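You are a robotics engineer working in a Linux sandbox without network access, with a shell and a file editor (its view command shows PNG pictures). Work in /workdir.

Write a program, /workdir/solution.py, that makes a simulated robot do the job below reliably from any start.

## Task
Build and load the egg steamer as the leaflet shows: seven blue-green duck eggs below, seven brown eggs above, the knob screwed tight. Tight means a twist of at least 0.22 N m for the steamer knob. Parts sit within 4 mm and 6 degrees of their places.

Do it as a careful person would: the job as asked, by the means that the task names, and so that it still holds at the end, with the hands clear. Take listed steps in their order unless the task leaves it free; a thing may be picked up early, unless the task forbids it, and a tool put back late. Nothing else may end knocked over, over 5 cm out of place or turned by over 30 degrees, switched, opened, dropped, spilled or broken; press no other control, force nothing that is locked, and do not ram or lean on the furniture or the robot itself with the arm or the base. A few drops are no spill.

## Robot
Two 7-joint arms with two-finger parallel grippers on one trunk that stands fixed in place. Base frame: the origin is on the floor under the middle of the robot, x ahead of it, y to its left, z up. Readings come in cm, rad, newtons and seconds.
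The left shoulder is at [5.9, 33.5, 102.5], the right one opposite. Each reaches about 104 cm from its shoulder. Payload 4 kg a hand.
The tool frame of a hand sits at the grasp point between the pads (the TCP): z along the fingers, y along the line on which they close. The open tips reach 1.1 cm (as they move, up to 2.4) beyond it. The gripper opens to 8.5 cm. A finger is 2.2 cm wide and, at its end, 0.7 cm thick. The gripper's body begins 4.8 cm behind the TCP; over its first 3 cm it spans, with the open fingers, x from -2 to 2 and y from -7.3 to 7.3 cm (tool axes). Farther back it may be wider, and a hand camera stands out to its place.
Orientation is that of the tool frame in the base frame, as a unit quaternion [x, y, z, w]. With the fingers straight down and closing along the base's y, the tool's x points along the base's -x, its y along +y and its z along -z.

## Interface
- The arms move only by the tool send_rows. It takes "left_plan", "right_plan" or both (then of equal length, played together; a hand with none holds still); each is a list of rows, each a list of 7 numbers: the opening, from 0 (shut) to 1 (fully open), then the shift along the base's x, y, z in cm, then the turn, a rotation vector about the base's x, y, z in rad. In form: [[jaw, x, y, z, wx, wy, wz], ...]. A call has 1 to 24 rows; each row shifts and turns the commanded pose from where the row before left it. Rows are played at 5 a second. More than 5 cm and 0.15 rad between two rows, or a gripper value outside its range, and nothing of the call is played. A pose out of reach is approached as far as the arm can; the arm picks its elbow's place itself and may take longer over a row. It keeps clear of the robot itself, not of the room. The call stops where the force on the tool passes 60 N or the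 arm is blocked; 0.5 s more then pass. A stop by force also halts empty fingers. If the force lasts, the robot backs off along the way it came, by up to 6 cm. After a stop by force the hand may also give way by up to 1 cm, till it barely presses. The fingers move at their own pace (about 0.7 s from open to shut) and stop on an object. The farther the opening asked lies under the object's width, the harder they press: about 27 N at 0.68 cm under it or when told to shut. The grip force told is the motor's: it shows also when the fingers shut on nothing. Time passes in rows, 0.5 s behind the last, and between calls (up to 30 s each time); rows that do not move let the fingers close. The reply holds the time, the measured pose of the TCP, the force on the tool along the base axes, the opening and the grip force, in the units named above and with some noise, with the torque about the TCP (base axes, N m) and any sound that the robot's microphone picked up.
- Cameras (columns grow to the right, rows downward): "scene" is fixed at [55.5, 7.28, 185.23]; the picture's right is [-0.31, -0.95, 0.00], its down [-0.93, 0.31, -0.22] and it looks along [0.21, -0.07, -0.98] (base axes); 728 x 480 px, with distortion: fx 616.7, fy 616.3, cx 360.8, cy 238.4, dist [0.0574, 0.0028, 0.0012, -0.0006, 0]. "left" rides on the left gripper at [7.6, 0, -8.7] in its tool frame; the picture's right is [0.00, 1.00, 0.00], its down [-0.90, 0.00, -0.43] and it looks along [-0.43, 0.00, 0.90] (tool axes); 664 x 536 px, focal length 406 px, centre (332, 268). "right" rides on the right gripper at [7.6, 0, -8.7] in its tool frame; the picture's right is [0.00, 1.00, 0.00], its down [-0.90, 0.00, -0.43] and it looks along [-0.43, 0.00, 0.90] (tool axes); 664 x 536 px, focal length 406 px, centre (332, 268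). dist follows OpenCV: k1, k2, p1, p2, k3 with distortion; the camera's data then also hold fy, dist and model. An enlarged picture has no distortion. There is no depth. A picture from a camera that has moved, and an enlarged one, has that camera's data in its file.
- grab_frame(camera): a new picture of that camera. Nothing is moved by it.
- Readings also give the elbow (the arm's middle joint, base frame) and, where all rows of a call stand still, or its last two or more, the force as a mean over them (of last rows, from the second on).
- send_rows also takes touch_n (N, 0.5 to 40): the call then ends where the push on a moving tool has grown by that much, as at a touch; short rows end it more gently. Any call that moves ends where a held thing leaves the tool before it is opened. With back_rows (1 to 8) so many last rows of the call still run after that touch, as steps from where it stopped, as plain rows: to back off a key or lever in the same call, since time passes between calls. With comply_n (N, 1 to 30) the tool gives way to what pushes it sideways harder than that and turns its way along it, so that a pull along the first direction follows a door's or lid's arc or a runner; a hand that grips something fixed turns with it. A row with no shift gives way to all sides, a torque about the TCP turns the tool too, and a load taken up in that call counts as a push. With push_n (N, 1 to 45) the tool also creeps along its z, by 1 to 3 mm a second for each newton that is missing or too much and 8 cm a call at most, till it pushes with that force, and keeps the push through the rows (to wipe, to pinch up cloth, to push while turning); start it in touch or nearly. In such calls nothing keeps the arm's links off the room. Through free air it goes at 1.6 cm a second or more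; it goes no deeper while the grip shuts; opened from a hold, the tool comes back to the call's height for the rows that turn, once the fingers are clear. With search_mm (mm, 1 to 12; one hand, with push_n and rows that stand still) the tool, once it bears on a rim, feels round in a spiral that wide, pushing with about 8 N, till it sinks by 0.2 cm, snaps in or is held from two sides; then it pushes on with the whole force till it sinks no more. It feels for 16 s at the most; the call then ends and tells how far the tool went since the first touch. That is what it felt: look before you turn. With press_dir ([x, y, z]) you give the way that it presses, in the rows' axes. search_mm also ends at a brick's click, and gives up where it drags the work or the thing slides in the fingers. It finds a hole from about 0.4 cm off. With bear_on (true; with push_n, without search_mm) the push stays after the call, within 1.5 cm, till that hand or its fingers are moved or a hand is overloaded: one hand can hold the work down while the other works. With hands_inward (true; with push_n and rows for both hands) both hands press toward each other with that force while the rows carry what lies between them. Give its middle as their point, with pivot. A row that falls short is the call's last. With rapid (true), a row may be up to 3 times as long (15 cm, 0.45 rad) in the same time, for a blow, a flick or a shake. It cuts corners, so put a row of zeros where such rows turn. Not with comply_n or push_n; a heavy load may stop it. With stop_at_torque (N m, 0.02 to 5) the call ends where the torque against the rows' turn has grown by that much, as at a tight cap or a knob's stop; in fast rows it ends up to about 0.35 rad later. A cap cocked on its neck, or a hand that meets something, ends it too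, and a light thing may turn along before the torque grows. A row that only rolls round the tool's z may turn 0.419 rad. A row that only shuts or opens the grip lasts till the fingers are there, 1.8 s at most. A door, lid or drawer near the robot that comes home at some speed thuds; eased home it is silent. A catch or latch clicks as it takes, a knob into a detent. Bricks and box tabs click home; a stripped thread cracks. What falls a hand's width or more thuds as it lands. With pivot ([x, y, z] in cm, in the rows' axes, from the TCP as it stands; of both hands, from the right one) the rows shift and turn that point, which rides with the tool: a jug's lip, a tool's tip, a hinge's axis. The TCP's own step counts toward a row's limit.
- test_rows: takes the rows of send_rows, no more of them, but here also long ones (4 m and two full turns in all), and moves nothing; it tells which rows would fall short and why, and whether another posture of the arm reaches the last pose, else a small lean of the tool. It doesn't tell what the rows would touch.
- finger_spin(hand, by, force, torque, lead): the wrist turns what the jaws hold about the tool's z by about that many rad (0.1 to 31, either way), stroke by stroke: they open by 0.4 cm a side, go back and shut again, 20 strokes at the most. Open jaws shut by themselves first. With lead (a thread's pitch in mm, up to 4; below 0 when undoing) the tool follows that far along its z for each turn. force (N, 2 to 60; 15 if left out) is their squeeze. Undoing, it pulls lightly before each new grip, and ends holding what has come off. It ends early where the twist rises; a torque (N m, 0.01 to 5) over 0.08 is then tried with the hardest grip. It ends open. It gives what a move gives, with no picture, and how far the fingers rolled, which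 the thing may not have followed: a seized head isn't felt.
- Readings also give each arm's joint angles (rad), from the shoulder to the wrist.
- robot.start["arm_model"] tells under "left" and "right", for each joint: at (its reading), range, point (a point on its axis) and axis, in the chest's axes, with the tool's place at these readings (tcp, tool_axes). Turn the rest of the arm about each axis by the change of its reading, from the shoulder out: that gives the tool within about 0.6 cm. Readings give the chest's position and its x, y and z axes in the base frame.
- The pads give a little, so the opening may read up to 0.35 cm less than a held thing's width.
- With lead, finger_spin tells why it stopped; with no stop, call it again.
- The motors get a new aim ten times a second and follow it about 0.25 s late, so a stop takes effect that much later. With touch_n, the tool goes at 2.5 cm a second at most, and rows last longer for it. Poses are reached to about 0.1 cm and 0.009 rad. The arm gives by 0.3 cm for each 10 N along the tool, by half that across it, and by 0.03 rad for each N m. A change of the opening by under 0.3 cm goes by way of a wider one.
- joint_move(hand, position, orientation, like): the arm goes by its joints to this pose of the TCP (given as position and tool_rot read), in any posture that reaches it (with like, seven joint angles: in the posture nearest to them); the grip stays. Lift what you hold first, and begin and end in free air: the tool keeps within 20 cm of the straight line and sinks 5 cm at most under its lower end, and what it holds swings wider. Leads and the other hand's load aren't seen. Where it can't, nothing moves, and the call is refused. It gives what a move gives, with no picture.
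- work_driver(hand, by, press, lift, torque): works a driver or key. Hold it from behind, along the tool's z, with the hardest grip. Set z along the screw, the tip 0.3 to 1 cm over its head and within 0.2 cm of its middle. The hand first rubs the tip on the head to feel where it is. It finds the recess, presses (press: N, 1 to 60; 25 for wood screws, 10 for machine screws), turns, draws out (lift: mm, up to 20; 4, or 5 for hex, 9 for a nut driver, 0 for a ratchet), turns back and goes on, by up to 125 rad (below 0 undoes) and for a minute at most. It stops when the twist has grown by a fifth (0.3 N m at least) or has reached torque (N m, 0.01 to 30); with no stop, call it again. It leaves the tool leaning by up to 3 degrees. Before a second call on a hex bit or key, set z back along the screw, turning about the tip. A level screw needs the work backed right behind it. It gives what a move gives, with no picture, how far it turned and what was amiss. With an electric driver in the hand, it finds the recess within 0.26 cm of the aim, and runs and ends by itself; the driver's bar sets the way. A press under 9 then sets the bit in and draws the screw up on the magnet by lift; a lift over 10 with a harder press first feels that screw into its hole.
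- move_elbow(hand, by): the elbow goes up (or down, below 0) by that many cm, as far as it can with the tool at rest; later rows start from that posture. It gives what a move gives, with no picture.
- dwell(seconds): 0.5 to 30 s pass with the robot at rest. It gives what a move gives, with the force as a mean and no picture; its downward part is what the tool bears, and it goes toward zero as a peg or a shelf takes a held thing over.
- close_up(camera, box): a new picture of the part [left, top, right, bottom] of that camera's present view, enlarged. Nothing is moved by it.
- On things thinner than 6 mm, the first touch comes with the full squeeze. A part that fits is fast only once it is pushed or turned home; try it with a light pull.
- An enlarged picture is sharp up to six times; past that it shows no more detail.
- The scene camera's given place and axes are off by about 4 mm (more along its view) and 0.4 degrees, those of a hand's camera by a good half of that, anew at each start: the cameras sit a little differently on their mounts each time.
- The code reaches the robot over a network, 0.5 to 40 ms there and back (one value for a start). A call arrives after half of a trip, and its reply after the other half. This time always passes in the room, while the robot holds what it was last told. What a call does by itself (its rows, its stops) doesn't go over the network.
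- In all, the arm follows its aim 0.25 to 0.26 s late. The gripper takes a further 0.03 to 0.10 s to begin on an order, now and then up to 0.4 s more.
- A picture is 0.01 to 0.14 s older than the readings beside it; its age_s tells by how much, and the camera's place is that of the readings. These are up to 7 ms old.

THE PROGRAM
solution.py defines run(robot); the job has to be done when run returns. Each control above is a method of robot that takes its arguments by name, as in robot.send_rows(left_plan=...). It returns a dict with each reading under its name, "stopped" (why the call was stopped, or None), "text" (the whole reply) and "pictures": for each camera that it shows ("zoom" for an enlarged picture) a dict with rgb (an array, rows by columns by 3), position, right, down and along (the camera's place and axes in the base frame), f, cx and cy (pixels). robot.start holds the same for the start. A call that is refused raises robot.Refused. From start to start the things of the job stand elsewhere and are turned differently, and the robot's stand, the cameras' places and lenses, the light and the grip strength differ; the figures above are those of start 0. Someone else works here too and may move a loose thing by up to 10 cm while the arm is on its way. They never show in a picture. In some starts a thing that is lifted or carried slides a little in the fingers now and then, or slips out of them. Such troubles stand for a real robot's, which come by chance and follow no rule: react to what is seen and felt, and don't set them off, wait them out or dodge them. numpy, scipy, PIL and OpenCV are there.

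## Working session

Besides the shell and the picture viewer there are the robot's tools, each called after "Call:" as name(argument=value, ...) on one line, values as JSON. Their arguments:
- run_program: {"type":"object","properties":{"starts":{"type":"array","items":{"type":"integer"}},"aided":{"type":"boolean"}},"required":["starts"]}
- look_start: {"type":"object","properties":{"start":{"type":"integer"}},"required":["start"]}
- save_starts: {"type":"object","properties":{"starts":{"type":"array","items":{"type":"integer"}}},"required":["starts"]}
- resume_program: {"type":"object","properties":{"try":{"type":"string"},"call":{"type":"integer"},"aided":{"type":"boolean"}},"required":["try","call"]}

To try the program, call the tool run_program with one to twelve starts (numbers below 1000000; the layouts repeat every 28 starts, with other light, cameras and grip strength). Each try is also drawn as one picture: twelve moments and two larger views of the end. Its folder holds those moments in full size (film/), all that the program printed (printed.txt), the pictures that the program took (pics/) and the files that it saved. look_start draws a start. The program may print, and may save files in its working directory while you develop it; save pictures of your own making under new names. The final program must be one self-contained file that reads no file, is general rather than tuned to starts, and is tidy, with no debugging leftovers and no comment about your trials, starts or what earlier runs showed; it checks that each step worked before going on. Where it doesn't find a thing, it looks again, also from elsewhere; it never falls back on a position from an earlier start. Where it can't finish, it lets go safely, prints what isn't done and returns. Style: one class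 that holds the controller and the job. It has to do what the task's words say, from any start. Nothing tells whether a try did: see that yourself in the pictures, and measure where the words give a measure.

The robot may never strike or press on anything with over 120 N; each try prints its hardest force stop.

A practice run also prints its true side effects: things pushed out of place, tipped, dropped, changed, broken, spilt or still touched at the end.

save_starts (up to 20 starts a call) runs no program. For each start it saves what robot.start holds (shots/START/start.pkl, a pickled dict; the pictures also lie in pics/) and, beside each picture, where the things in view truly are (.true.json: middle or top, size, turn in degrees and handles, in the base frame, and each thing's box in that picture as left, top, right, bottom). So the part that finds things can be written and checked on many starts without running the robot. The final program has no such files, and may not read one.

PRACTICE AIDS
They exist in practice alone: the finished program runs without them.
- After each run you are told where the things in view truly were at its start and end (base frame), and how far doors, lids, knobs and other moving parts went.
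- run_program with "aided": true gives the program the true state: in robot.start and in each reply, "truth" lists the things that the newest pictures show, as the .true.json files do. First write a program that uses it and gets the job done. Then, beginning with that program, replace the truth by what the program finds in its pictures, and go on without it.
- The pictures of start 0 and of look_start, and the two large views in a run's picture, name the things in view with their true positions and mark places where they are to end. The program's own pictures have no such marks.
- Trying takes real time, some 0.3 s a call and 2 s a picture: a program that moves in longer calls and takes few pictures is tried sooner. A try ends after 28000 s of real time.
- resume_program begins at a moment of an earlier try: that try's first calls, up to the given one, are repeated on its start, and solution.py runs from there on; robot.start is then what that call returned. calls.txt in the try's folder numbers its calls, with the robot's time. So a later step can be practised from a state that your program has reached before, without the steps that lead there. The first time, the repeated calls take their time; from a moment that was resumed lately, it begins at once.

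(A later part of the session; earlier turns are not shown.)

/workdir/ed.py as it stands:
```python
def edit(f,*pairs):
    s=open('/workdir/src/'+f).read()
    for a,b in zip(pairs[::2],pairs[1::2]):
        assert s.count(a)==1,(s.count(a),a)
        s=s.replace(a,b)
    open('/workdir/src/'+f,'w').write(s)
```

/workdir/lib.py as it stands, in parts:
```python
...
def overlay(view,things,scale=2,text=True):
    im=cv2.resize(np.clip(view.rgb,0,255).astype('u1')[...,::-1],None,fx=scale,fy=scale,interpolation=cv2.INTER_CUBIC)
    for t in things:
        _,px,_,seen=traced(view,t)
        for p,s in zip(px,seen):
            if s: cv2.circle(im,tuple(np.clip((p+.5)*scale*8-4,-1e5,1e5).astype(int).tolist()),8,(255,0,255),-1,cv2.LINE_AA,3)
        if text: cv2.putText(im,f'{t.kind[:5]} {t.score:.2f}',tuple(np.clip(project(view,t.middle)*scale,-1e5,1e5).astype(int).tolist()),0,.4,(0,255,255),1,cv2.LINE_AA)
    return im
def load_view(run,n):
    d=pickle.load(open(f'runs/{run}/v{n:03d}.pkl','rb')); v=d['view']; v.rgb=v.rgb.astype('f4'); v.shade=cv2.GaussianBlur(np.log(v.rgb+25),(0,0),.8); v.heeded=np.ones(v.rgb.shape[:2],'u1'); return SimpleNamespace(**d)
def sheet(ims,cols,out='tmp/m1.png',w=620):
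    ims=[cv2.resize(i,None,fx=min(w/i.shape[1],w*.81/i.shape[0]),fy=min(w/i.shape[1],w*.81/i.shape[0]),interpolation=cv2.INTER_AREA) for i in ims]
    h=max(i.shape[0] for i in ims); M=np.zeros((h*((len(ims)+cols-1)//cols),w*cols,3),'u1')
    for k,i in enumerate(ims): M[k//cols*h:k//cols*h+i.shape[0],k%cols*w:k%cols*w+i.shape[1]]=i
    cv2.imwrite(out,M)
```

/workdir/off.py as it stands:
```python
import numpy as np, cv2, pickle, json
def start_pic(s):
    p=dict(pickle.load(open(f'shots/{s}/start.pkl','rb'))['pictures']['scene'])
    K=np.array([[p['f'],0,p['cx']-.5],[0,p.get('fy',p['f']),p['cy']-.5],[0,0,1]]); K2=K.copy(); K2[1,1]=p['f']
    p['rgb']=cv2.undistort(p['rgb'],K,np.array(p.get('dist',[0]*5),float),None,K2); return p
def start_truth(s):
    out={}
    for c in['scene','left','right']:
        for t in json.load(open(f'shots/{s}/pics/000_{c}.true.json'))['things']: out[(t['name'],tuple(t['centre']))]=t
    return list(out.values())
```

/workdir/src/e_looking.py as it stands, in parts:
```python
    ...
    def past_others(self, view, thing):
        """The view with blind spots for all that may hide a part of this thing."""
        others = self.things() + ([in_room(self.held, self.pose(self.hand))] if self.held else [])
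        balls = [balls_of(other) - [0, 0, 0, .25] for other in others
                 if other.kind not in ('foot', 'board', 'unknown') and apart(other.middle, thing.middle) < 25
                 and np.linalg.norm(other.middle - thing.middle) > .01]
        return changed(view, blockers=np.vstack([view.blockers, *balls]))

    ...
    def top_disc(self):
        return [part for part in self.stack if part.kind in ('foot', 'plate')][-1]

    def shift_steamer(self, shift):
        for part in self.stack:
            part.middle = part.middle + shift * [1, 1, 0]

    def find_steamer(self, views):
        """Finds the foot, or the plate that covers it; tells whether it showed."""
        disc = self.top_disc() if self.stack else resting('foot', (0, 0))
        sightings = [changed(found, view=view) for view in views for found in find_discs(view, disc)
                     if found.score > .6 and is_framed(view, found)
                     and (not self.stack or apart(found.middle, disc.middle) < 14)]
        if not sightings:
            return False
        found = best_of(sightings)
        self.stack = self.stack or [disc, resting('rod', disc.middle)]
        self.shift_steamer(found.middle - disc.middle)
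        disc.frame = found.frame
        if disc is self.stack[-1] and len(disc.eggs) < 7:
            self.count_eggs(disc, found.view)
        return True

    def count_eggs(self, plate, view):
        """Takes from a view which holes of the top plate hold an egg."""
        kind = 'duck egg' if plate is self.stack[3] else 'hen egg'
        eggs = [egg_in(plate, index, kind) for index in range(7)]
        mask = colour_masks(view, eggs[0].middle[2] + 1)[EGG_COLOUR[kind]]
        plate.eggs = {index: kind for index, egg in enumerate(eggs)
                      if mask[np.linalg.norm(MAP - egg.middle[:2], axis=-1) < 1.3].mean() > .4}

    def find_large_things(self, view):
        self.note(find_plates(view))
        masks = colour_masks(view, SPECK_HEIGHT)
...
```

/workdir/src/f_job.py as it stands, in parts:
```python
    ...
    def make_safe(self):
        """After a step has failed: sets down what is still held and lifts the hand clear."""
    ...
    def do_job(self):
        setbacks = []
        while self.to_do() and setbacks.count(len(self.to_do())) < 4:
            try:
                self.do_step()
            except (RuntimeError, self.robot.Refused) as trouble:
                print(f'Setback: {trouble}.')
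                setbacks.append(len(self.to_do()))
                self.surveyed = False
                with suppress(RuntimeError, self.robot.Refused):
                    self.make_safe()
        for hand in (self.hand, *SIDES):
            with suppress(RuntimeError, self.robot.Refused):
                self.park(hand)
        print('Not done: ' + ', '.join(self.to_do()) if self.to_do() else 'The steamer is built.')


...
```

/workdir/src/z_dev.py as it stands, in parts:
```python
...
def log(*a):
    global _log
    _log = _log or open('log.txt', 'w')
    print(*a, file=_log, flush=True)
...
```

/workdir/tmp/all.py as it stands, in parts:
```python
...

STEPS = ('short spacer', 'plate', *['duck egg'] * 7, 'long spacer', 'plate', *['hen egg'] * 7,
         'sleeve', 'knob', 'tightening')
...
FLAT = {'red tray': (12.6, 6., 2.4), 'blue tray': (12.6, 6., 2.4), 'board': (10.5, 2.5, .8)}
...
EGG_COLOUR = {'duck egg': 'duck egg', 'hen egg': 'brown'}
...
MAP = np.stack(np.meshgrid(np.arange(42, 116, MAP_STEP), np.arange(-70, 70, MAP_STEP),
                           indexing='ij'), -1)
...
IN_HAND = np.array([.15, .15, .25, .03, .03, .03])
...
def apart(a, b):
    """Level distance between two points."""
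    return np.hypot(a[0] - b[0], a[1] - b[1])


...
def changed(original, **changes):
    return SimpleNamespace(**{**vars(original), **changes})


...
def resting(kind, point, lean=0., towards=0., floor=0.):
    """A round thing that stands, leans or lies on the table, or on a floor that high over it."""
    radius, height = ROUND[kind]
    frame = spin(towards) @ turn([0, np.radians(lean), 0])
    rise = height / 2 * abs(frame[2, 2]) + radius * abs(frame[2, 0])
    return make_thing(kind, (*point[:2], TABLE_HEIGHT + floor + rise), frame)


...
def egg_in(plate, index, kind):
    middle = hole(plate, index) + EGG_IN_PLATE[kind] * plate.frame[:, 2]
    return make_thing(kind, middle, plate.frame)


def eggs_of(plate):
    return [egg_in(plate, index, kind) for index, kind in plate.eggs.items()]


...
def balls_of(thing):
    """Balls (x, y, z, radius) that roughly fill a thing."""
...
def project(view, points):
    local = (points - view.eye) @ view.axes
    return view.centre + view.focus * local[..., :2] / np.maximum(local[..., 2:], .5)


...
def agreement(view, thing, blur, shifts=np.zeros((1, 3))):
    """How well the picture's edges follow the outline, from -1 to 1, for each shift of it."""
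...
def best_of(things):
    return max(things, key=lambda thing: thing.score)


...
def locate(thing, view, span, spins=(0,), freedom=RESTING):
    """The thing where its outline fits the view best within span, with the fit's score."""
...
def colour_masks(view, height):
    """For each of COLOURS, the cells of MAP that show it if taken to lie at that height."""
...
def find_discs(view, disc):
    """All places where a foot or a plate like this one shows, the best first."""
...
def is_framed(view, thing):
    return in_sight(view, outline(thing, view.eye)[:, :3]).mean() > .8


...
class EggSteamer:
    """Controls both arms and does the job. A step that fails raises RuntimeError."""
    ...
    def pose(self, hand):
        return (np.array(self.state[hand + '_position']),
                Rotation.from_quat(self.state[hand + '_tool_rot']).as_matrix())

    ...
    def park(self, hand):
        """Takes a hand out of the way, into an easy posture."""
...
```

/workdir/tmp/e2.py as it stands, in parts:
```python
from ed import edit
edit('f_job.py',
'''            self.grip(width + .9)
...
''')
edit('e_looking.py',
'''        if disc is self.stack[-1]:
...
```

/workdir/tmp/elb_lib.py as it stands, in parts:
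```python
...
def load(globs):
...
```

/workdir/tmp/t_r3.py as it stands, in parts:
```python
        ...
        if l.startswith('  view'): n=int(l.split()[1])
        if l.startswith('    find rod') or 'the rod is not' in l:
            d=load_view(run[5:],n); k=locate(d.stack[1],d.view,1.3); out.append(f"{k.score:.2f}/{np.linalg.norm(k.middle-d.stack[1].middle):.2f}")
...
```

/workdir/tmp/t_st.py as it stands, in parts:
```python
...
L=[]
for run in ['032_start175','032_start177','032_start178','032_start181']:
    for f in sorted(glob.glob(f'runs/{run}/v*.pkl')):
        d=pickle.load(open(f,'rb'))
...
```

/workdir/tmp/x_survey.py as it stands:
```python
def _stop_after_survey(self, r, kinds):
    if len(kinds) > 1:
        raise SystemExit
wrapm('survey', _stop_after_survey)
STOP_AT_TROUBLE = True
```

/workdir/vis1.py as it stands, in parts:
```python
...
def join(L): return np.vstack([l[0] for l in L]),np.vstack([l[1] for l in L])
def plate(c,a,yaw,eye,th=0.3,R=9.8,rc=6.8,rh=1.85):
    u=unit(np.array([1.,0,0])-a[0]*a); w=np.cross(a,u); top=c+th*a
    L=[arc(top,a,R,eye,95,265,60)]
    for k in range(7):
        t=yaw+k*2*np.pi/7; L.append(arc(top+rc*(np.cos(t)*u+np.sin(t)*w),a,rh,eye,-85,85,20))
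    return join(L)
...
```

```bash
cd /workdir && cat > tmp/t_st2.py <<'E'
from lib import *
import sys
from multiprocessing import Pool
def job(a):
    run,n=a
    d=load_view(run,n)
    disc=[p for p in d.stack if p.kind in('foot','plate')][-1]
    v=d.view
    kind='duck egg' if disc is d.stack[3] else 'hen egg'
    balls=[balls_of(e)-[0,0,0,.25] for e in eggs_of(disc)]+[balls_of(p)-[0,0,0,.25] for p in d.stack if p.kind not in('foot','plate')]
    vb=changed(v,blockers=np.vstack([v.blockers,*balls]))
    f=locate(disc,vb,1.5,range(-24,25,6))
    if f.score<.5 or not is_framed(v,f): return None
    eggs=[egg_in(f,k,kind) for k in range(7)]
    sc=[]
    for e in eggs:
        vv=changed(v,blockers=np.vstack([v.blockers]+[balls_of(o)-[0,0,0,.25] for o in eggs if o is not e]))
        sc.append(locate(e,vv,.4,freedom=IN_HAND).score)
    return run,n,kind,np.linalg.norm(v.eye-f.middle),[sc[k] for k in range(7) if k in disc.eggs],[sc[k] for k in range(7) if k not in disc.eggs]
L=[]
for run in ['032_start175','032_start177','032_start178','032_start181']:
    for f in sorted(glob.glob(f'runs/{run}/v*.pkl')):
        d=pickle.load(open(f,'rb'))
        if d['balls'] is None and not d['held'] and d['stack'] and d['stack'][-1].kind=='plate' and len(d['stack'][-1].eggs)<7: L.append((run,int(f[-7:-4])))
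print(len(L))
with Pool(2) as p:
    for l in p.map(job,L):
        if l: print(l[0][-3:],l[1],l[2][:3],f'{l[3]:.0f}','full',np.sort(l[4])[:3],'empty',np.sort(l[5])[::-1][:3])
E
time ./py tmp/t_st2.py
```

```text
78
175 70 duc 66 full [] empty [0.43 0.32 0.23]
175 71 duc 63 full [] empty [0.4  0.35 0.25]
175 81 duc 66 full [0.64] empty [0.4  0.37 0.28]
175 82 duc 64 full [0.73] empty [0.39 0.3  0.25]
175 104 duc 66 full [0.64 0.76 0.77] empty [0.24]
175 105 duc 64 full [0.69 0.8  0.8 ] empty [0.13]
175 152 hen 57 full [] empty [0.36 0.3  0.21]
175 153 hen 60 full [] empty [0.26 0.25 0.22]
175 164 hen 57 full [0.89 0.9 ] empty [0.37 0.22 0.17]
175 165 hen 60 full [0.92 0.93] empty [0.25 0.24 0.22]
175 179 hen 57 full [0.87 0.89 0.9 ] empty [0.23 0.15]
175 180 hen 60 full [0.89 0.9  0.9 ] empty [0.21 0.17]
177 52 duc 71 full [0.72 0.72 0.75] empty [0.23]
177 53 duc 68 full [0.72 0.75 0.79] empty [0.06]
177 60 duc 49 full [0.56 0.79 0.79] empty [0.08]
177 62 duc 55 full [0.56 0.69 0.84] empty [0.36]
177 64 duc 45 full [0.59 0.6  0.7 ] empty [0.32]
177 65 duc 41 full [0.64 0.7  0.75] empty [0.71 0.66 0.3 ]
177 66 duc 69 full [0.74 0.77 0.83] empty [0.82 0.8  0.04]
177 67 duc 72 full [0.71 0.78 0.8 ] empty [0.82 0.75 0.26]
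177 74 duc 49 full [0.59 0.81 0.84] empty [0.81 0.79 0.11]
177 76 duc 55 full [0.55 0.7  0.84] empty [0.87 0.87 0.34]
177 78 duc 45 full [0.59 0.76 0.79] empty [0.7  0.59 0.31]
177 79 duc 41 full [0.67 0.71 0.72] empty [0.72 0.66 0.31]
177 80 duc 69 full [0.72 0.82 0.83] empty [0.82 0.81 0.04]
177 81 duc 72 full [0.72 0.74 0.82] empty [0.83 0.77 0.23]
177 88 duc 49 full [0.54 0.83 0.83] empty [0.83 0.82 0.12]
177 90 duc 55 full [0.56 0.68 0.84] empty [0.87 0.85 0.33]
177 92 duc 45 full [0.59 0.74 0.8 ] empty [0.71 0.57 0.31]
177 93 duc 41 full [0.64 0.71 0.73] empty [0.73 0.67 0.29]
177 94 duc 69 full [0.74 0.8  0.81] empty [0.8  0.8  0.07]
177 95 duc 71 full [0.7  0.76 0.79] empty [0.81 0.76 0.25]
177 102 duc 50 full [0.58 0.61 0.77] empty [0.89 0.79 0.19]
177 107 duc 42 full [0.58 0.67 0.69] empty [0.69 0.67 0.29]
178 33 duc 69 full [] empty [0.43 0.3  0.25]
178 34 duc 66 full [] empty [0.36 0.35 0.25]
178 44 duc 69 full [0.69] empty [0.41 0.38 0.24]
178 45 duc 66 full [0.75] empty [0.42 0.34 0.3 ]
178 56 duc 69 full [0.72 0.77] empty [0.42 0.28 0.23]
178 57 duc 66 full [0.74 0.78] empty [0.41 0.35 0.24]
178 70 duc 69 full [0.65 0.65 0.78] empty [0.39 0.23 0.12]
178 71 duc 66 full [0.58 0.76 0.79] empty [0.36 0.23 0.22]
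178 82 duc 69 full [0.73 0.74 0.78] empty [0.22 0.07]
178 83 duc 66 full [0.68 0.68 0.78] empty [0.39 0.21]
178 136 hen 60 full [0.7  0.88 0.9 ] empty [0.32 0.28 0.18]
178 137 hen 64 full [0.8  0.88 0.88] empty [0.2  0.17 0.09]
178 148 hen 60 full [0.72 0.86 0.87] empty [0.3]
178 149 hen 63 full [0.85 0.86 0.87] empty [0.14]
181 33 duc 66 full [] empty [0.4  0.37 0.24]
181 34 duc 66 full [] empty [0.42 0.25 0.23]
181 44 duc 66 full [0.67] empty [0.39 0.37 0.24]
181 45 duc 66 full [0.92] empty [0.38 0.26 0.26]
181 55 duc 66 full [0.75 0.75] empty [0.38 0.24 0.23]
181 56 duc 66 full [0.85 0.91] empty [0.43 0.3  0.26]
181 69 duc 66 full [0.75 0.79 0.81] empty [0.36 0.24 0.19]
181 70 duc 66 full [0.8  0.81 0.83] empty [0.3  0.19 0.1 ]
181 83 duc 66 full [0.68 0.71 0.8 ] empty [0.27]
181 84 duc 66 full [0.66 0.82 0.84] empty [0.16]
181 109 hen 60 full [] empty [0.35 0.25 0.22]
181 110 hen 60 full [] empty [0.32 0.27 0.26]
181 121 hen 60 full [0.88 0.9 ] empty [0.4  0.23 0.2 ]
181 122 hen 60 full [0.88 0.9 ] empty [0.34 0.31 0.19]
181 130 hen 60 full [0.88 0.88 0.9 ] empty [0.4  0.24 0.21]
181 131 hen 61 full [0.87 0.89 0.89] empty [0.31 0.2  0.11]
181 143 hen 60 full [0.74 0.86 0.87] empty [0.25 0.13]
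181 144 hen 60 full [0.86 0.87 0.88] empty [0.33 0.22]
181 152 hen 60 full [0.69 0.88 0.88] empty [0.3]
181 153 hen 60 full [0.84 0.88 0.89] empty [0.15]
real	0m21.695s
user	0m39.353s
sys	0m1.446s
```

```bash
cd /workdir && cat > tmp/e.py <<'E'
from ed import edit
edit('e_looking.py', '''        disc = self.top_disc() if self.stack else resting('foot', (0, 0))
        sightings = [changed(found, view=view) for view in views for found in find_discs(view, disc)
                     if found.score > .6 and is_framed(view, found)
                     and (not self.stack or apart(found.middle, disc.middle) < 14)]
''', '''        disc, sightings = self.top_disc() if self.stack else resting('foot', (0, 0)), []
        for view in views:
            places = ([locate(disc, self.past_others(view, disc), 11, range(-24, 25, 6))]
                      if self.stack else find_discs(view, disc))
            sightings += [changed(place, view=view) for place in places
                          if place.score > .55 and is_framed(view, place)]
''', '''            self.count_eggs(disc, found.view)
''', '''            self.count_eggs(disc, [sighting.view for sighting in sightings])
''', '''    def count_eggs(self, plate, view):
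        """Takes from a view which holes of the top plate hold an egg."""
        kind = 'duck egg' if plate is self.stack[3] else 'hen egg'
        eggs = [egg_in(plate, index, kind) for index in range(7)]
        mask = colour_masks(view, eggs[0].middle[2] + 1)[EGG_COLOUR[kind]]
        plate.eggs = {index: kind for index, egg in enumerate(eggs)
                      if mask[np.linalg.norm(MAP - egg.middle[:2], axis=-1) < 1.3].mean() > .4}

    def find_large_things(self, view):
''', '''    def count_eggs(self, plate, views):
        """Takes from the views which holes of the top plate hold an egg."""
        kind = 'duck egg' if plate is self.stack[3] else 'hen egg'
        plate.eggs = dict.fromkeys(range(7), kind)
        plate.eggs = {index: kind for index, egg in enumerate(eggs_of(plate)) if np.mean(
            [locate(egg, self.past_others(view, egg), .4, freedom=IN_HAND).score for view in views]) > .5}

    def find_large_things(self, view):
        loaded = [balls_of(egg) for part in self.stack for egg in eggs_of(part)]
        view = changed(view, blockers=np.vstack([view.blockers, *loaded]))
''')
E
./py tmp/e.py
cat > tmp/t_st3.py <<'E'
from lib import *
import sys
from multiprocessing import Pool
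def job(a):
    run,n=a
    d=load_view(run,n); d2=load_view(run,n+1)
    J=EggSteamer.__new__(EggSteamer); J.stack=d.stack; J.loose=[]; J.held=None
    if not J.stack: disc=None; e0=None; m0=np.zeros(3)
    else: disc=J.top_disc(); e0=sorted(disc.eggs); m0=disc.middle.copy()
    sh=np.random.default_rng(n).uniform(-7,7,3) if n%3==0 else np.zeros(3)
    J.shift_steamer(sh)
    t=time.time()
    ok=J.find_steamer([d.view,d2.view]); t=time.time()-t
    for v in (d.view,d2.view): J.find_large_things(v)
    disc=J.top_disc()
    cnt=lambda k: sum(t.kind==k for t in J.loose)+sum(list(p.eggs.values()).count(k) for p in J.stack)
    return f"{run[-3:]} {n} parts {len(J.stack)} ok {ok} shift {np.hypot(*sh[:2]):.0f} d {apart(disc.middle,m0):.1f} eggs {'same' if e0==sorted(disc.eggs) else (e0,sorted(disc.eggs))} duck {cnt('duck egg')} hen {cnt('hen egg')} flat {sum(t.kind in FLAT for t in J.loose)} {t:.1f}s"
L=[]
for run in ['032_start175','032_start177','032_start178','032_start181']:
    last=-9
    for f in sorted(glob.glob(f'runs/{run}/v*.pkl')):
        d=pickle.load(open(f,'rb')); n=int(f[-7:-4])
        if abs(d['pose'][0][2]-120)<1 and n!=last+1: L.append((run,n)); last=n
print(len(L))
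with Pool(2) as p:
    for l in p.map(job,L): print(l)
E
time ./py tmp/t_st3.py
```

```text
58
175 1 parts 2 ok True shift 0 d 75.3 eggs (None, []) duck 7 hen 7 flat 3 1.2s
175 9 parts 2 ok True shift 6 d 0.3 eggs same duck 7 hen 7 flat 3 1.2s
175 20 parts 2 ok True shift 0 d 0.0 eggs same duck 7 hen 7 flat 3 1.3s
175 59 parts 3 ok True shift 0 d 0.1 eggs same duck 7 hen 7 flat 3 1.3s
175 70 parts 4 ok True shift 0 d 0.1 eggs same duck 7 hen 7 flat 3 4.4s
175 81 parts 4 ok True shift 4 d 0.1 eggs same duck 7 hen 7 flat 3 4.3s
175 104 parts 4 ok True shift 0 d 0.1 eggs same duck 7 hen 7 flat 3 3.2s
175 115 parts 4 ok True shift 0 d 0.1 eggs same duck 7 hen 7 flat 3 2.1s
175 124 parts 4 ok True shift 0 d 0.0 eggs same duck 7 hen 7 flat 3 3.0s
175 135 parts 5 ok True shift 3 d 0.2 eggs same duck 7 hen 7 flat 3 3.0s
175 142 parts 5 ok True shift 0 d 0.0 eggs same duck 7 hen 7 flat 3 3.0s
175 152 parts 6 ok True shift 0 d 0.1 eggs same duck 7 hen 7 flat 3 4.5s
175 164 parts 6 ok True shift 0 d 0.1 eggs same duck 7 hen 7 flat 3 4.0s
175 179 parts 6 ok True shift 0 d 0.1 eggs same duck 7 hen 7 flat 3 3.9s
175 193 parts 6 ok True shift 0 d 0.2 eggs same duck 7 hen 7 flat 3 2.9s
175 202 parts 7 ok True shift 0 d 0.2 eggs same duck 7 hen 7 flat 3 3.4s
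175 207 parts 7 ok True shift 3 d 0.0 eggs same duck 7 hen 7 flat 3 3.2s
177 1 parts 2 ok True shift 0 d 84.9 eggs (None, []) duck 7 hen 7 flat 3 1.0s
177 9 parts 2 ok True shift 6 d 0.8 eggs same duck 7 hen 7 flat 3 1.2s
177 23 parts 3 ok True shift 0 d 1.1 eggs same duck 7 hen 7 flat 3 1.2s
177 52 parts 4 ok True shift 0 d 0.1 eggs same duck 7 hen 7 flat 3 3.0s
177 66 parts 4 ok True shift 7 d 0.1 eggs ([0, 1, 2, 3], [0, 1, 2, 3, 5, 6]) duck 7 hen 7 flat 3 2.4s
177 80 parts 4 ok True shift 0 d 0.1 eggs ([0, 1, 2, 3], [0, 1, 2, 3, 5, 6]) duck 7 hen 7 flat 3 3.3s
177 94 parts 4 ok True shift 0 d 0.1 eggs ([0, 1, 2, 3], [0, 1, 2, 3, 5, 6]) duck 7 hen 7 flat 3 2.7s
178 1 parts 2 ok True shift 0 d 80.2 eggs (None, []) duck 7 hen 7 flat 3 0.9s
178 9 parts 2 ok True shift 6 d 0.1 eggs same duck 7 hen 7 flat 3 1.2s
178 22 parts 3 ok True shift 0 d 0.1 eggs same duck 7 hen 7 flat 3 1.2s
178 33 parts 4 ok True shift 1 d 0.3 eggs same duck 7 hen 7 flat 3 4.0s
178 44 parts 4 ok True shift 0 d 0.2 eggs same duck 7 hen 7 flat 3 3.3s
178 56 parts 4 ok True shift 0 d 0.2 eggs same duck 7 hen 7 flat 3 3.8s
178 70 parts 4 ok True shift 0 d 0.2 eggs same duck 7 hen 7 flat 3 3.2s
178 82 parts 4 ok True shift 0 d 0.1 eggs same duck 7 hen 7 flat 3 2.8s
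178 97 parts 4 ok True shift 0 d 0.0 eggs same duck 7 hen 7 flat 3 2.4s
178 108 parts 5 ok True shift 5 d 0.2 eggs same duck 7 hen 7 flat 3 2.5s
178 115 parts 5 ok True shift 0 d 0.0 eggs same duck 7 hen 7 flat 3 2.2s
178 136 parts 6 ok True shift 0 d 0.0 eggs same duck 7 hen 7 flat 3 3.6s
178 148 parts 6 ok True shift 0 d 0.1 eggs same duck 7 hen 7 flat 3 3.1s
178 158 parts 6 ok True shift 0 d 0.2 eggs same duck 7 hen 7 flat 3 2.5s
178 165 parts 6 ok True shift 1 d 0.0 eggs same duck 7 hen 7 flat 3 2.9s
178 175 parts 7 ok True shift 0 d 0.2 eggs same duck 7 hen 7 flat 3 3.2s
178 182 parts 8 ok True shift 0 d 0.0 eggs same duck 7 hen 7 flat 3 2.5s
181 1 parts 2 ok True shift 0 d 78.2 eggs (None, []) duck 7 hen 7 flat 3 1.0s
181 9 parts 2 ok True shift 6 d 0.3 eggs same duck 7 hen 7 flat 3 1.3s
181 22 parts 3 ok True shift 0 d 0.1 eggs same duck 7 hen 7 flat 3 1.3s
181 33 parts 4 ok True shift 1 d 0.1 eggs same duck 7 hen 7 flat 3 5.0s
181 44 parts 4 ok True shift 0 d 0.1 eggs same duck 7 hen 7 flat 3 4.8s
181 55 parts 4 ok True shift 0 d 0.1 eggs same duck 7 hen 7 flat 3 4.2s
181 69 parts 4 ok True shift 1 d 0.0 eggs same duck 7 hen 7 flat 3 3.3s
181 83 parts 4 ok True shift 0 d 0.1 eggs same duck 7 hen 7 flat 3 3.6s
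181 95 parts 4 ok True shift 0 d 0.0 eggs same duck 7 hen 7 flat 3 2.7s
181 109 parts 6 ok True shift 0 d 0.1 eggs same duck 7 hen 7 flat 3 4.8s
181 121 parts 6 ok True shift 0 d 0.1 eggs same duck 7 hen 7 flat 3 4.2s
181 130 parts 6 ok True shift 0 d 0.1 eggs same duck 7 hen 7 flat 3 3.6s
181 143 parts 6 ok True shift 0 d 0.1 eggs same duck 7 hen 7 flat 3 3.7s
181 152 parts 6 ok True shift 0 d 0.0 eggs same duck 7 hen 7 flat 3 3.1s
181 163 parts 6 ok True shift 0 d 0.1 eggs same duck 7 hen 7 flat 3 2.6s
181 169 parts 6 ok True shift 0 d 0.0 eggs same duck 7 hen 7 flat 3 3.0s
181 175 parts 6 ok True shift 0 d 0.0 eggs same duck 7 hen 7 flat 3 3.0s
real	6m55.682s
user	11m59.226s
sys	0m33.736s
```

```bash
cd /workdir && for d in runs/031_* runs/032_* runs/026_*; do echo -n "${d:5}: "; grep -m1 "T steamer foot" $d/log.txt | cut -c19-42 | tr '\n' ' '; grep "    S foot" $d/log.txt | head -3 | sed 's/    S foot//; s/yaw.*score//' | tr '\n' ' '; grep -m1 "find rod" $d/log.txt | sed 's/turn.*//; s/    find rod//'; done
```

```text
031_start168:  [85.1, 2.9, 83.1] yaw -  [85.34  3.18 74.7 ]  0.00  [85.12  3.06 74.7 ]  0.00  score 0.76 at [85.15  3.   83.12] d [ 0.03 -0.06 -0.  ] 
031_start169:  [75.8, 3.0, 83.1] yaw -  [75.81  3.03 74.7 ]  0.00  [75.84  2.97 74.7 ]  0.00  [75.52  3.13 74.7 ]  0.00  score 0.77 at [75.73  3.04 83.12] d [-0.11  0.06 -0.  ] 
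031_start170:  [82.8, 5.4, 83.1] yaw -  [82.8   5.56 74.7 ]  0.00  [82.82  5.52 74.7 ]  0.00  score 0.75 at [82.8   5.35 83.12] d [-0.02 -0.17 -0.  ] 
031_start171:  [82.6, 1.5, 83.1] yaw -  [82.76  1.38 74.7 ]  0.00  [82.77  1.44 74.7 ]  0.00  [82.63  1.48 74.7 ]  0.00  score 0.76 at [82.57  1.49 83.12] d [-0.2   0.06 -0.  ] 
031_start173:  [80.5, 6.0, 83.1] yaw 8  [80.69  6.02 74.7 ]  0.00  [80.61  5.89 74.7 ]  0.00  [80.36  5.99 74.7 ]  0.00  score 0.73 at [80.6   5.97 83.12] d [-0.01  0.08 -0.  ] 
031_start174:  [80.0, 5.0, 83.1] yaw -  [79.9   4.89 74.7 ]  0.00  [80.16  4.98 74.7 ]  0.00  score 0.68 at [80.08  5.06 83.12] d [-0.07  0.08 -0.  ] 
032_start175:  [75.0, -3.9, 83.1] yaw   [75.19 -4.3  74.7 ]  0.00  [75.12 -4.06 74.7 ]  0.00  [75.15 -4.04 74.7 ]  0.00  score 0.79 at [75.06 -3.97 83.12] d [-0.08  0.07 -0.  ] 
032_start177:  [84.4, -5.5, 83.1] yaw   [84.68 -6.14 74.7 ]  0.00  [83.8  -4.68 74.7 ]  0.00  [83.8  -4.61 74.7 ]  0.00  score 0.82 at [84.41 -5.57 83.12] d [ 0.6  -0.89 -0.  ] 
032_start178:  [79.8, -5.6, 83.1] yaw   [80.02 -5.5  74.7 ]  0.00  [79.9  -5.55 74.7 ]  0.00  [79.91 -5.53 74.7 ]  0.00  score 0.77 at [79.86 -5.57 83.13] d [-0.04 -0.01  0.  ] 
032_start181:  [78.1, 0.9, 83.1] yaw -  [78.2   0.59 74.7 ]  0.00  [78.13  0.98 74.7 ]  0.00  [78.11  0.97 74.7 ]  0.00  score 0.75 at [78.06  0.95 83.12] d [-0.07 -0.03 -0.  ] 
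026_start112:  [85.1, 2.9, 83.1] yaw -  [84.64  3.01 74.7 ]  0.00  [85.28  3.01 74.7 ]  0.00 026_start113:  [75.8, 3.0, 83.1] yaw -  [75.65  3.12 74.7 ]  0.00  [76.01  2.91 74.7 ]  0.00 026_start114:  [82.8, 5.4, 83.1] yaw -  [82.64  5.8  74.7 ]  0.00  [82.88  5.48 74.7 ]  0.00 026_start115:  [82.6, 1.5, 83.1] yaw -  [83.1   1.49 74.7 ]  0.00  [82.81  1.47 74.7 ]  0.00 026_start116:  [76.3, 8.9, 83.1] yaw -  [75.89  8.36 74.7 ]  0.00  [76.41  8.84 74.7 ]  0.00 026_start117:  [80.5, 6.0, 83.1] yaw 8  [80.28  5.47 74.7 ]  0.00  [80.64  5.9  74.7 ]  0.00 026_start118:  [80.0, 5.0, 83.1] yaw -  [79.93  4.95 74.7 ]  0.00  [80.09  5.01 74.7 ]  0.00 026_start119:  [75.0, -3.9, 83.1] yaw   [74.77 -3.16 74.7 ]  0.00  [75.21 -3.99 74.7 ]  0.00 026_start120:  [80.9, -5.8, 83.1] yaw   [81.22 -5.91 74.7 ]  0.00  [81.   -6.02 74.7 ]  0.00 026_start121:  [84.4, -5.5, 83.1] yaw   [84.42 -5.64 74.7 ]  0.00  [84.52 -5.42 74.7 ]  0.00 026_start123:  [76.7, 0.6, 83.1] yaw -  [76.58  0.55 74.7 ]  0.00  [76.73  0.67 74.7 ]  0.00 026_start125:  [78.1, 0.9, 83.1] yaw -  [78.18  0.64 74.7 ]  0.00  [78.07  1.04 74.7 ]  0.00 
```

```bash
cd /workdir && grep -m3 "^survey" runs/032_start177/log.txt | cut -c1-250; cat > tmp/t.py <<'E'
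from lib import *
ims=[]
for n in (1,2,9,10,23,24):
    d=load_view('032_start177',n); r=find_discs(d.view,resting('foot',(0,0)))[0]
    print(n,d.pose[0],r.middle,round(r.score,2))
    if n in (9,10):
        im=overlay(d.view,[r],4,False); c=(project(d.view,r.middle)*4).astype(int); ims.append(im[max(c[1]-300,0):c[1]+300,max(c[0]-380,0):c[0]+380])
sheet(ims,2,w=700)
E
./py tmp/t.py
```

```text
survey {'left': np.float64(67.25), 'right': np.float64(80.0)} {'left': array([0., 0., 0., 0., 0., 0.]), 'right': array([0., 0., 0., 0., 0., 0.])}
survey {'left': np.float64(67.75), 'right': np.float64(80.0)} {'left': array([-0.02,  0.12,  0.18, -0.  , -0.01,  0.  ]), 'right': array([-0.14,  0.14, -0.07, -0.  , -0.  ,  0.  ])}
survey {'left': np.float64(67.75), 'right': np.float64(80.0)} {'left': array([-0.02,  0.12,  0.18, -0.  , -0.01,  0.  ]), 'right': array([-0.14,  0.14, -0.07, -0.  , -0.  ,  0.  ])}
1 [ 43.94  19.96 120.06] [84.68 -6.14 74.7 ] 0.83
2 [ 43.95 -20.01 120.08] [84.68 -5.78 74.7 ] 0.75
9 [ 43.93 -20.06 119.93] [84.49 -5.67 74.7 ] 0.72
10 [ 44.04  20.03 120.09] [83.8  -4.68 74.7 ] 0.77
23 [ 43.97  20.06 120.01] [83.8  -4.62 74.7 ] 0.8
24 [ 44.03 -19.99 119.99] [84.47 -5.69 74.7 ] 0.73
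```

View /workdir/tmp/m1.png

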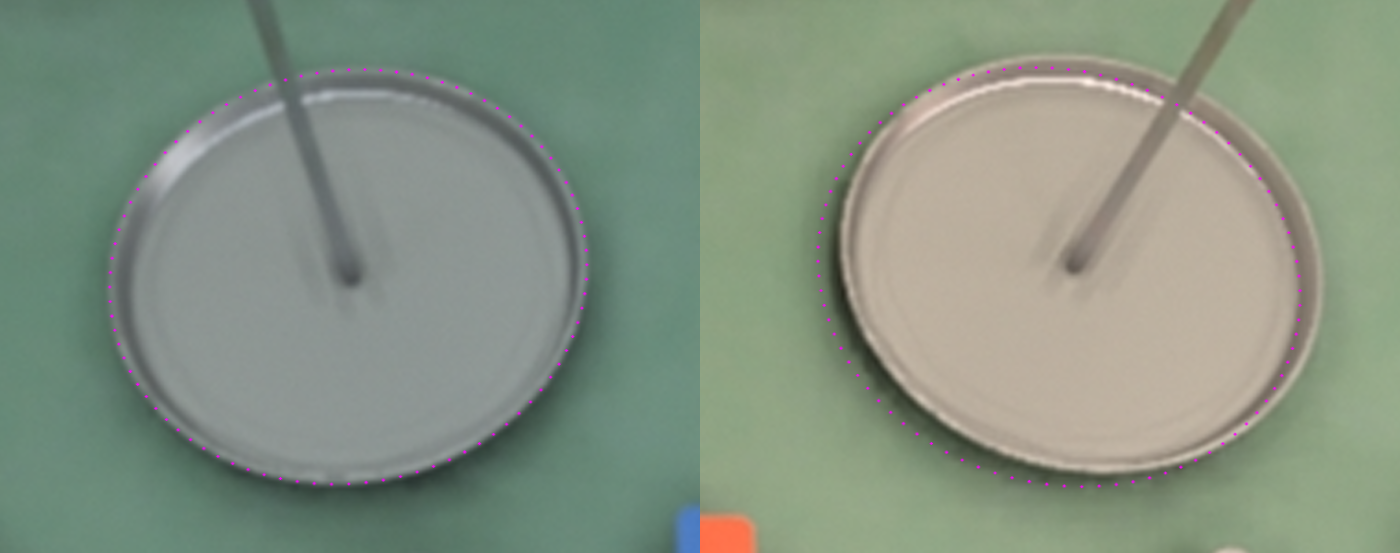

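```bash
cd /workdir && cat > tmp/e.py <<'E'
from ed import edit
edit('e_looking.py', '''        found = best_of(sightings)
''', '''        found = max(sightings, key=lambda place: sum(agreement(view, place, .15) for view in views))
''')
E
./py tmp/e.py
cat > tmp/t_st4.py <<'E'
from lib import *
import sys,re
from multiprocessing import Pool
def job(a):
    run,n=a
    d=load_view(run,n); d2=load_view(run,n+1)
    if len(d.stack)>3: return ''
    T=np.array(eval(re.search(r'T steamer foot (\[.*?\])',open(f'runs/{run}/log.txt').read())[1]))
    J=EggSteamer.__new__(EggSteamer); J.stack=d.stack; J.loose=[]; J.held=None
    ok=J.find_steamer([d.view,d2.view])
    each=[apart(find_discs(v,resting('foot',(0,0)))[0].middle,T) for v in (d.view,d2.view)]
    return f"{run[-3:]}/{n}: {apart(J.stack[0].middle,T):.2f} ({each[0]:.1f} {each[1]:.1f}) | "
L=[]
for run in sorted(glob.glob('runs/03[12]_*')+glob.glob('runs/02[567]_*')):
    last=-9; run=run[5:]
    if 'T steamer foot' not in open(f'runs/{run}/log.txt').read(): continue
    for f in sorted(glob.glob(f'runs/{run}/v*.pkl'))[:30]:
        d=pickle.load(open(f,'rb')); n=int(f[-7:-4])
        if abs(d['pose'][0][2]-120)<1 and n!=last+1: L.append((run,n)); last=n
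with Pool(2) as p:
    print(''.join(p.map(job,L)))
E
time ./py tmp/t_st4.py
```

```text
t64/1: 0.17 (0.2 0.4) | t64/9: 0.11 (0.1 0.1) | t66/1: 0.20 (0.2 0.2) | t66/9: 0.17 (0.2 1.1) | t66/25: 0.19 (0.2 1.1) | t68/1: 0.60 (0.4 0.6) | t68/9: 0.09 (0.1 0.1) | 112/1: 0.47 (0.5 0.2) | 112/9: 0.21 (0.2 0.1) | 113/1: 0.19 (0.2 0.3) | 113/9: 0.23 (0.2 0.2) | 114/1: 0.43 (0.4 0.4) | 114/9: 0.24 (0.1 0.2) | 115/1: 0.06 (0.1 0.5) | 115/9: 0.21 (0.2 0.2) | 116/1: 0.66 (0.7 0.7) | 116/9: 0.13 (0.1 0.1) | 117/1: 0.58 (1.0 0.6) | 117/9: 0.09 (0.2 0.1) | 118/1: 0.35 (0.1 0.4) | 118/9: 0.09 (0.1 0.1) | 119/1: 0.47 (0.8 0.5) | 119/9: 0.22 (0.2 0.2) | 120/1: 0.34 (32.2 0.4) | 120/9: 0.24 (0.2 31.7) | 121/1: 0.14 (32.9 0.1) | 121/9: 0.14 (0.1 0.2) | 123/1: 0.13 (0.4 0.1) | 123/9: 0.08 (0.1 1.1) | 125/1: 0.27 (0.3 0.3) | 125/9: 0.12 (0.1 0.1) | t60/1: 0.28 (0.2 0.3) | t60/9: 0.06 (0.1 0.1) | t64/1: 0.15 (0.1 0.3) | t64/9: 0.12 (0.1 0.1) | t66/1: 0.19 (0.2 0.9) | t66/9: 0.16 (0.2 1.1) | t68/1: 0.56 (0.4 0.6) | t68/9: 0.10 (0.1 0.1) | 168/1: 0.37 (0.4 0.4) | 168/9: 0.16 (0.2 0.1) | 169/1: 0.80 (0.0 0.8) | 169/9: 0.17 (0.2 0.0) | 170/1: 0.16 (0.5 0.2) | 170/9: 0.12 (0.1 0.2) | 171/1: 0.20 (0.1 0.2) | 171/9: 0.18 (0.2 0.0) | 171/23: 0.18 (0.0 0.2) | 173/1: 0.15 (0.1 0.2) | 173/9: 0.15 (0.1 0.2) | 174/1: 0.15 (0.3 0.2) | 174/9: 0.16 (0.2 0.1) | 175/1: 0.32 (0.4 0.3) | 175/9: 0.24 (0.2 0.2) | 175/20: 0.20 (0.2 0.2) | 177/1: 0.40 (0.7 0.4) | 177/9: 0.19 (0.2 1.0) | 177/23: 0.21 (1.1 0.2) | 178/1: 0.24 (0.4 0.2) | 178/9: 0.11 (0.1 0.2) | 178/22: 0.13 (0.1 0.2) | 181/1: 0.45 (0.3 0.4) | 181/9: 0.09 (0.1 0.1) | 181/22: 0.07 (0.1 0.1) | 
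real	1m33.086s
user	2m35.853s
sys	0m17.919s
```

```bash
cd /workdir && cat > tmp/t.py <<'E'
from lib import *
for run,n in (('026_start120',1),('026_start120',9),('026_start121',1),('031_start168',9),('031_start173',9)):
    vs=[load_view(run,k).view for k in (n,n+1)]
    for v in vs:
        print(run,n,[(f.middle[:2].round(0).tolist(),round(float(f.score),2),bool(is_framed(v,f)),round(float(sum(agreement(w,f,.15) for w in vs)[0]),2)) for f in find_discs(v,resting('foot',(0,0)))[:3]])
E
./py tmp/t.py
```

```text
026_start120 1 [([96.0, -34.0], 0.89, False, 1.23), ([81.0, -6.0], 0.83, True, 1.68), ([79.0, 22.0], 0.41, True, 0.71)]
026_start120 1 [([81.0, -6.0], 0.81, True, 1.62), ([97.0, -34.0], 0.5, True, 1.2), ([79.0, 21.0], 0.39, True, 0.75)]
026_start120 9 [([81.0, -6.0], 0.84, True, 1.66), ([96.0, -33.0], 0.43, True, 0.98), ([78.0, 21.0], 0.4, True, 0.81)]
026_start120 9 [([96.0, -34.0], 0.87, False, 1.11), ([81.0, -6.0], 0.82, True, 1.59), ([78.0, 21.0], 0.39, True, 0.76)]
026_start121 1 [([95.0, -37.0], 0.87, False, 1.09), ([85.0, -5.0], 0.82, True, 1.28), ([84.0, 25.0], 0.4, True, 0.6)]
026_start121 1 [([84.0, -6.0], 0.88, True, 1.36), ([83.0, 24.0], 0.5, False, 0.76), ([63.0, 21.0], 0.39, False, 0.32)]
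031_start168 9 [([85.0, 3.0], 0.87, True, 1.65), ([86.0, 29.0], 0.68, False, 1.03), ([98.0, -26.0], 0.47, False, 0.85)]
031_start168 9 [([85.0, 3.0], 0.85, True, 1.6), ([98.0, -25.0], 0.56, False, 1.04), ([87.0, 30.0], 0.39, True, 0.72)]
031_start173 9 [([81.0, 6.0], 0.76, True, 1.53), ([89.0, -69.0], 0.43, False, 0.44), ([94.0, -27.0], 0.37, True, 0.67)]
031_start173 9 [([81.0, 6.0], 0.81, True, 1.57), ([94.0, -26.0], 0.5, False, 0.72), ([82.0, 36.0], 0.38, True, 0.76)]
```

```bash
cd /workdir && cat > tmp/e.py <<'E'
from ed import edit
edit('e_looking.py', '''        found = max(sightings, key=lambda place: sum(agreement(view, place, .15) for view in views))
''', '''        found = max(sightings, key=lambda place: place.score + np.mean(
            [agreement(view, place, .15) for view in views]))
''')
edit('f_job.py', '''            except (RuntimeError, self.robot.Refused) as trouble:''', '''            except troubles as trouble:''',
'''                with suppress(RuntimeError, self.robot.Refused):
                    self.make_safe()''', '''                with suppress(*troubles):
                    self.make_safe()''', '''            with suppress(RuntimeError, self.robot.Refused):
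                self.park(hand)''', '''            with suppress(*troubles):
                self.park(hand)''', '''        setbacks = []
''', '''        troubles, setbacks = (RuntimeError, ValueError, self.robot.Refused), []
''')
E
./py tmp/e.py; ./mk tmp/x_survey.py
```

```text
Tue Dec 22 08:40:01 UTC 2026
```

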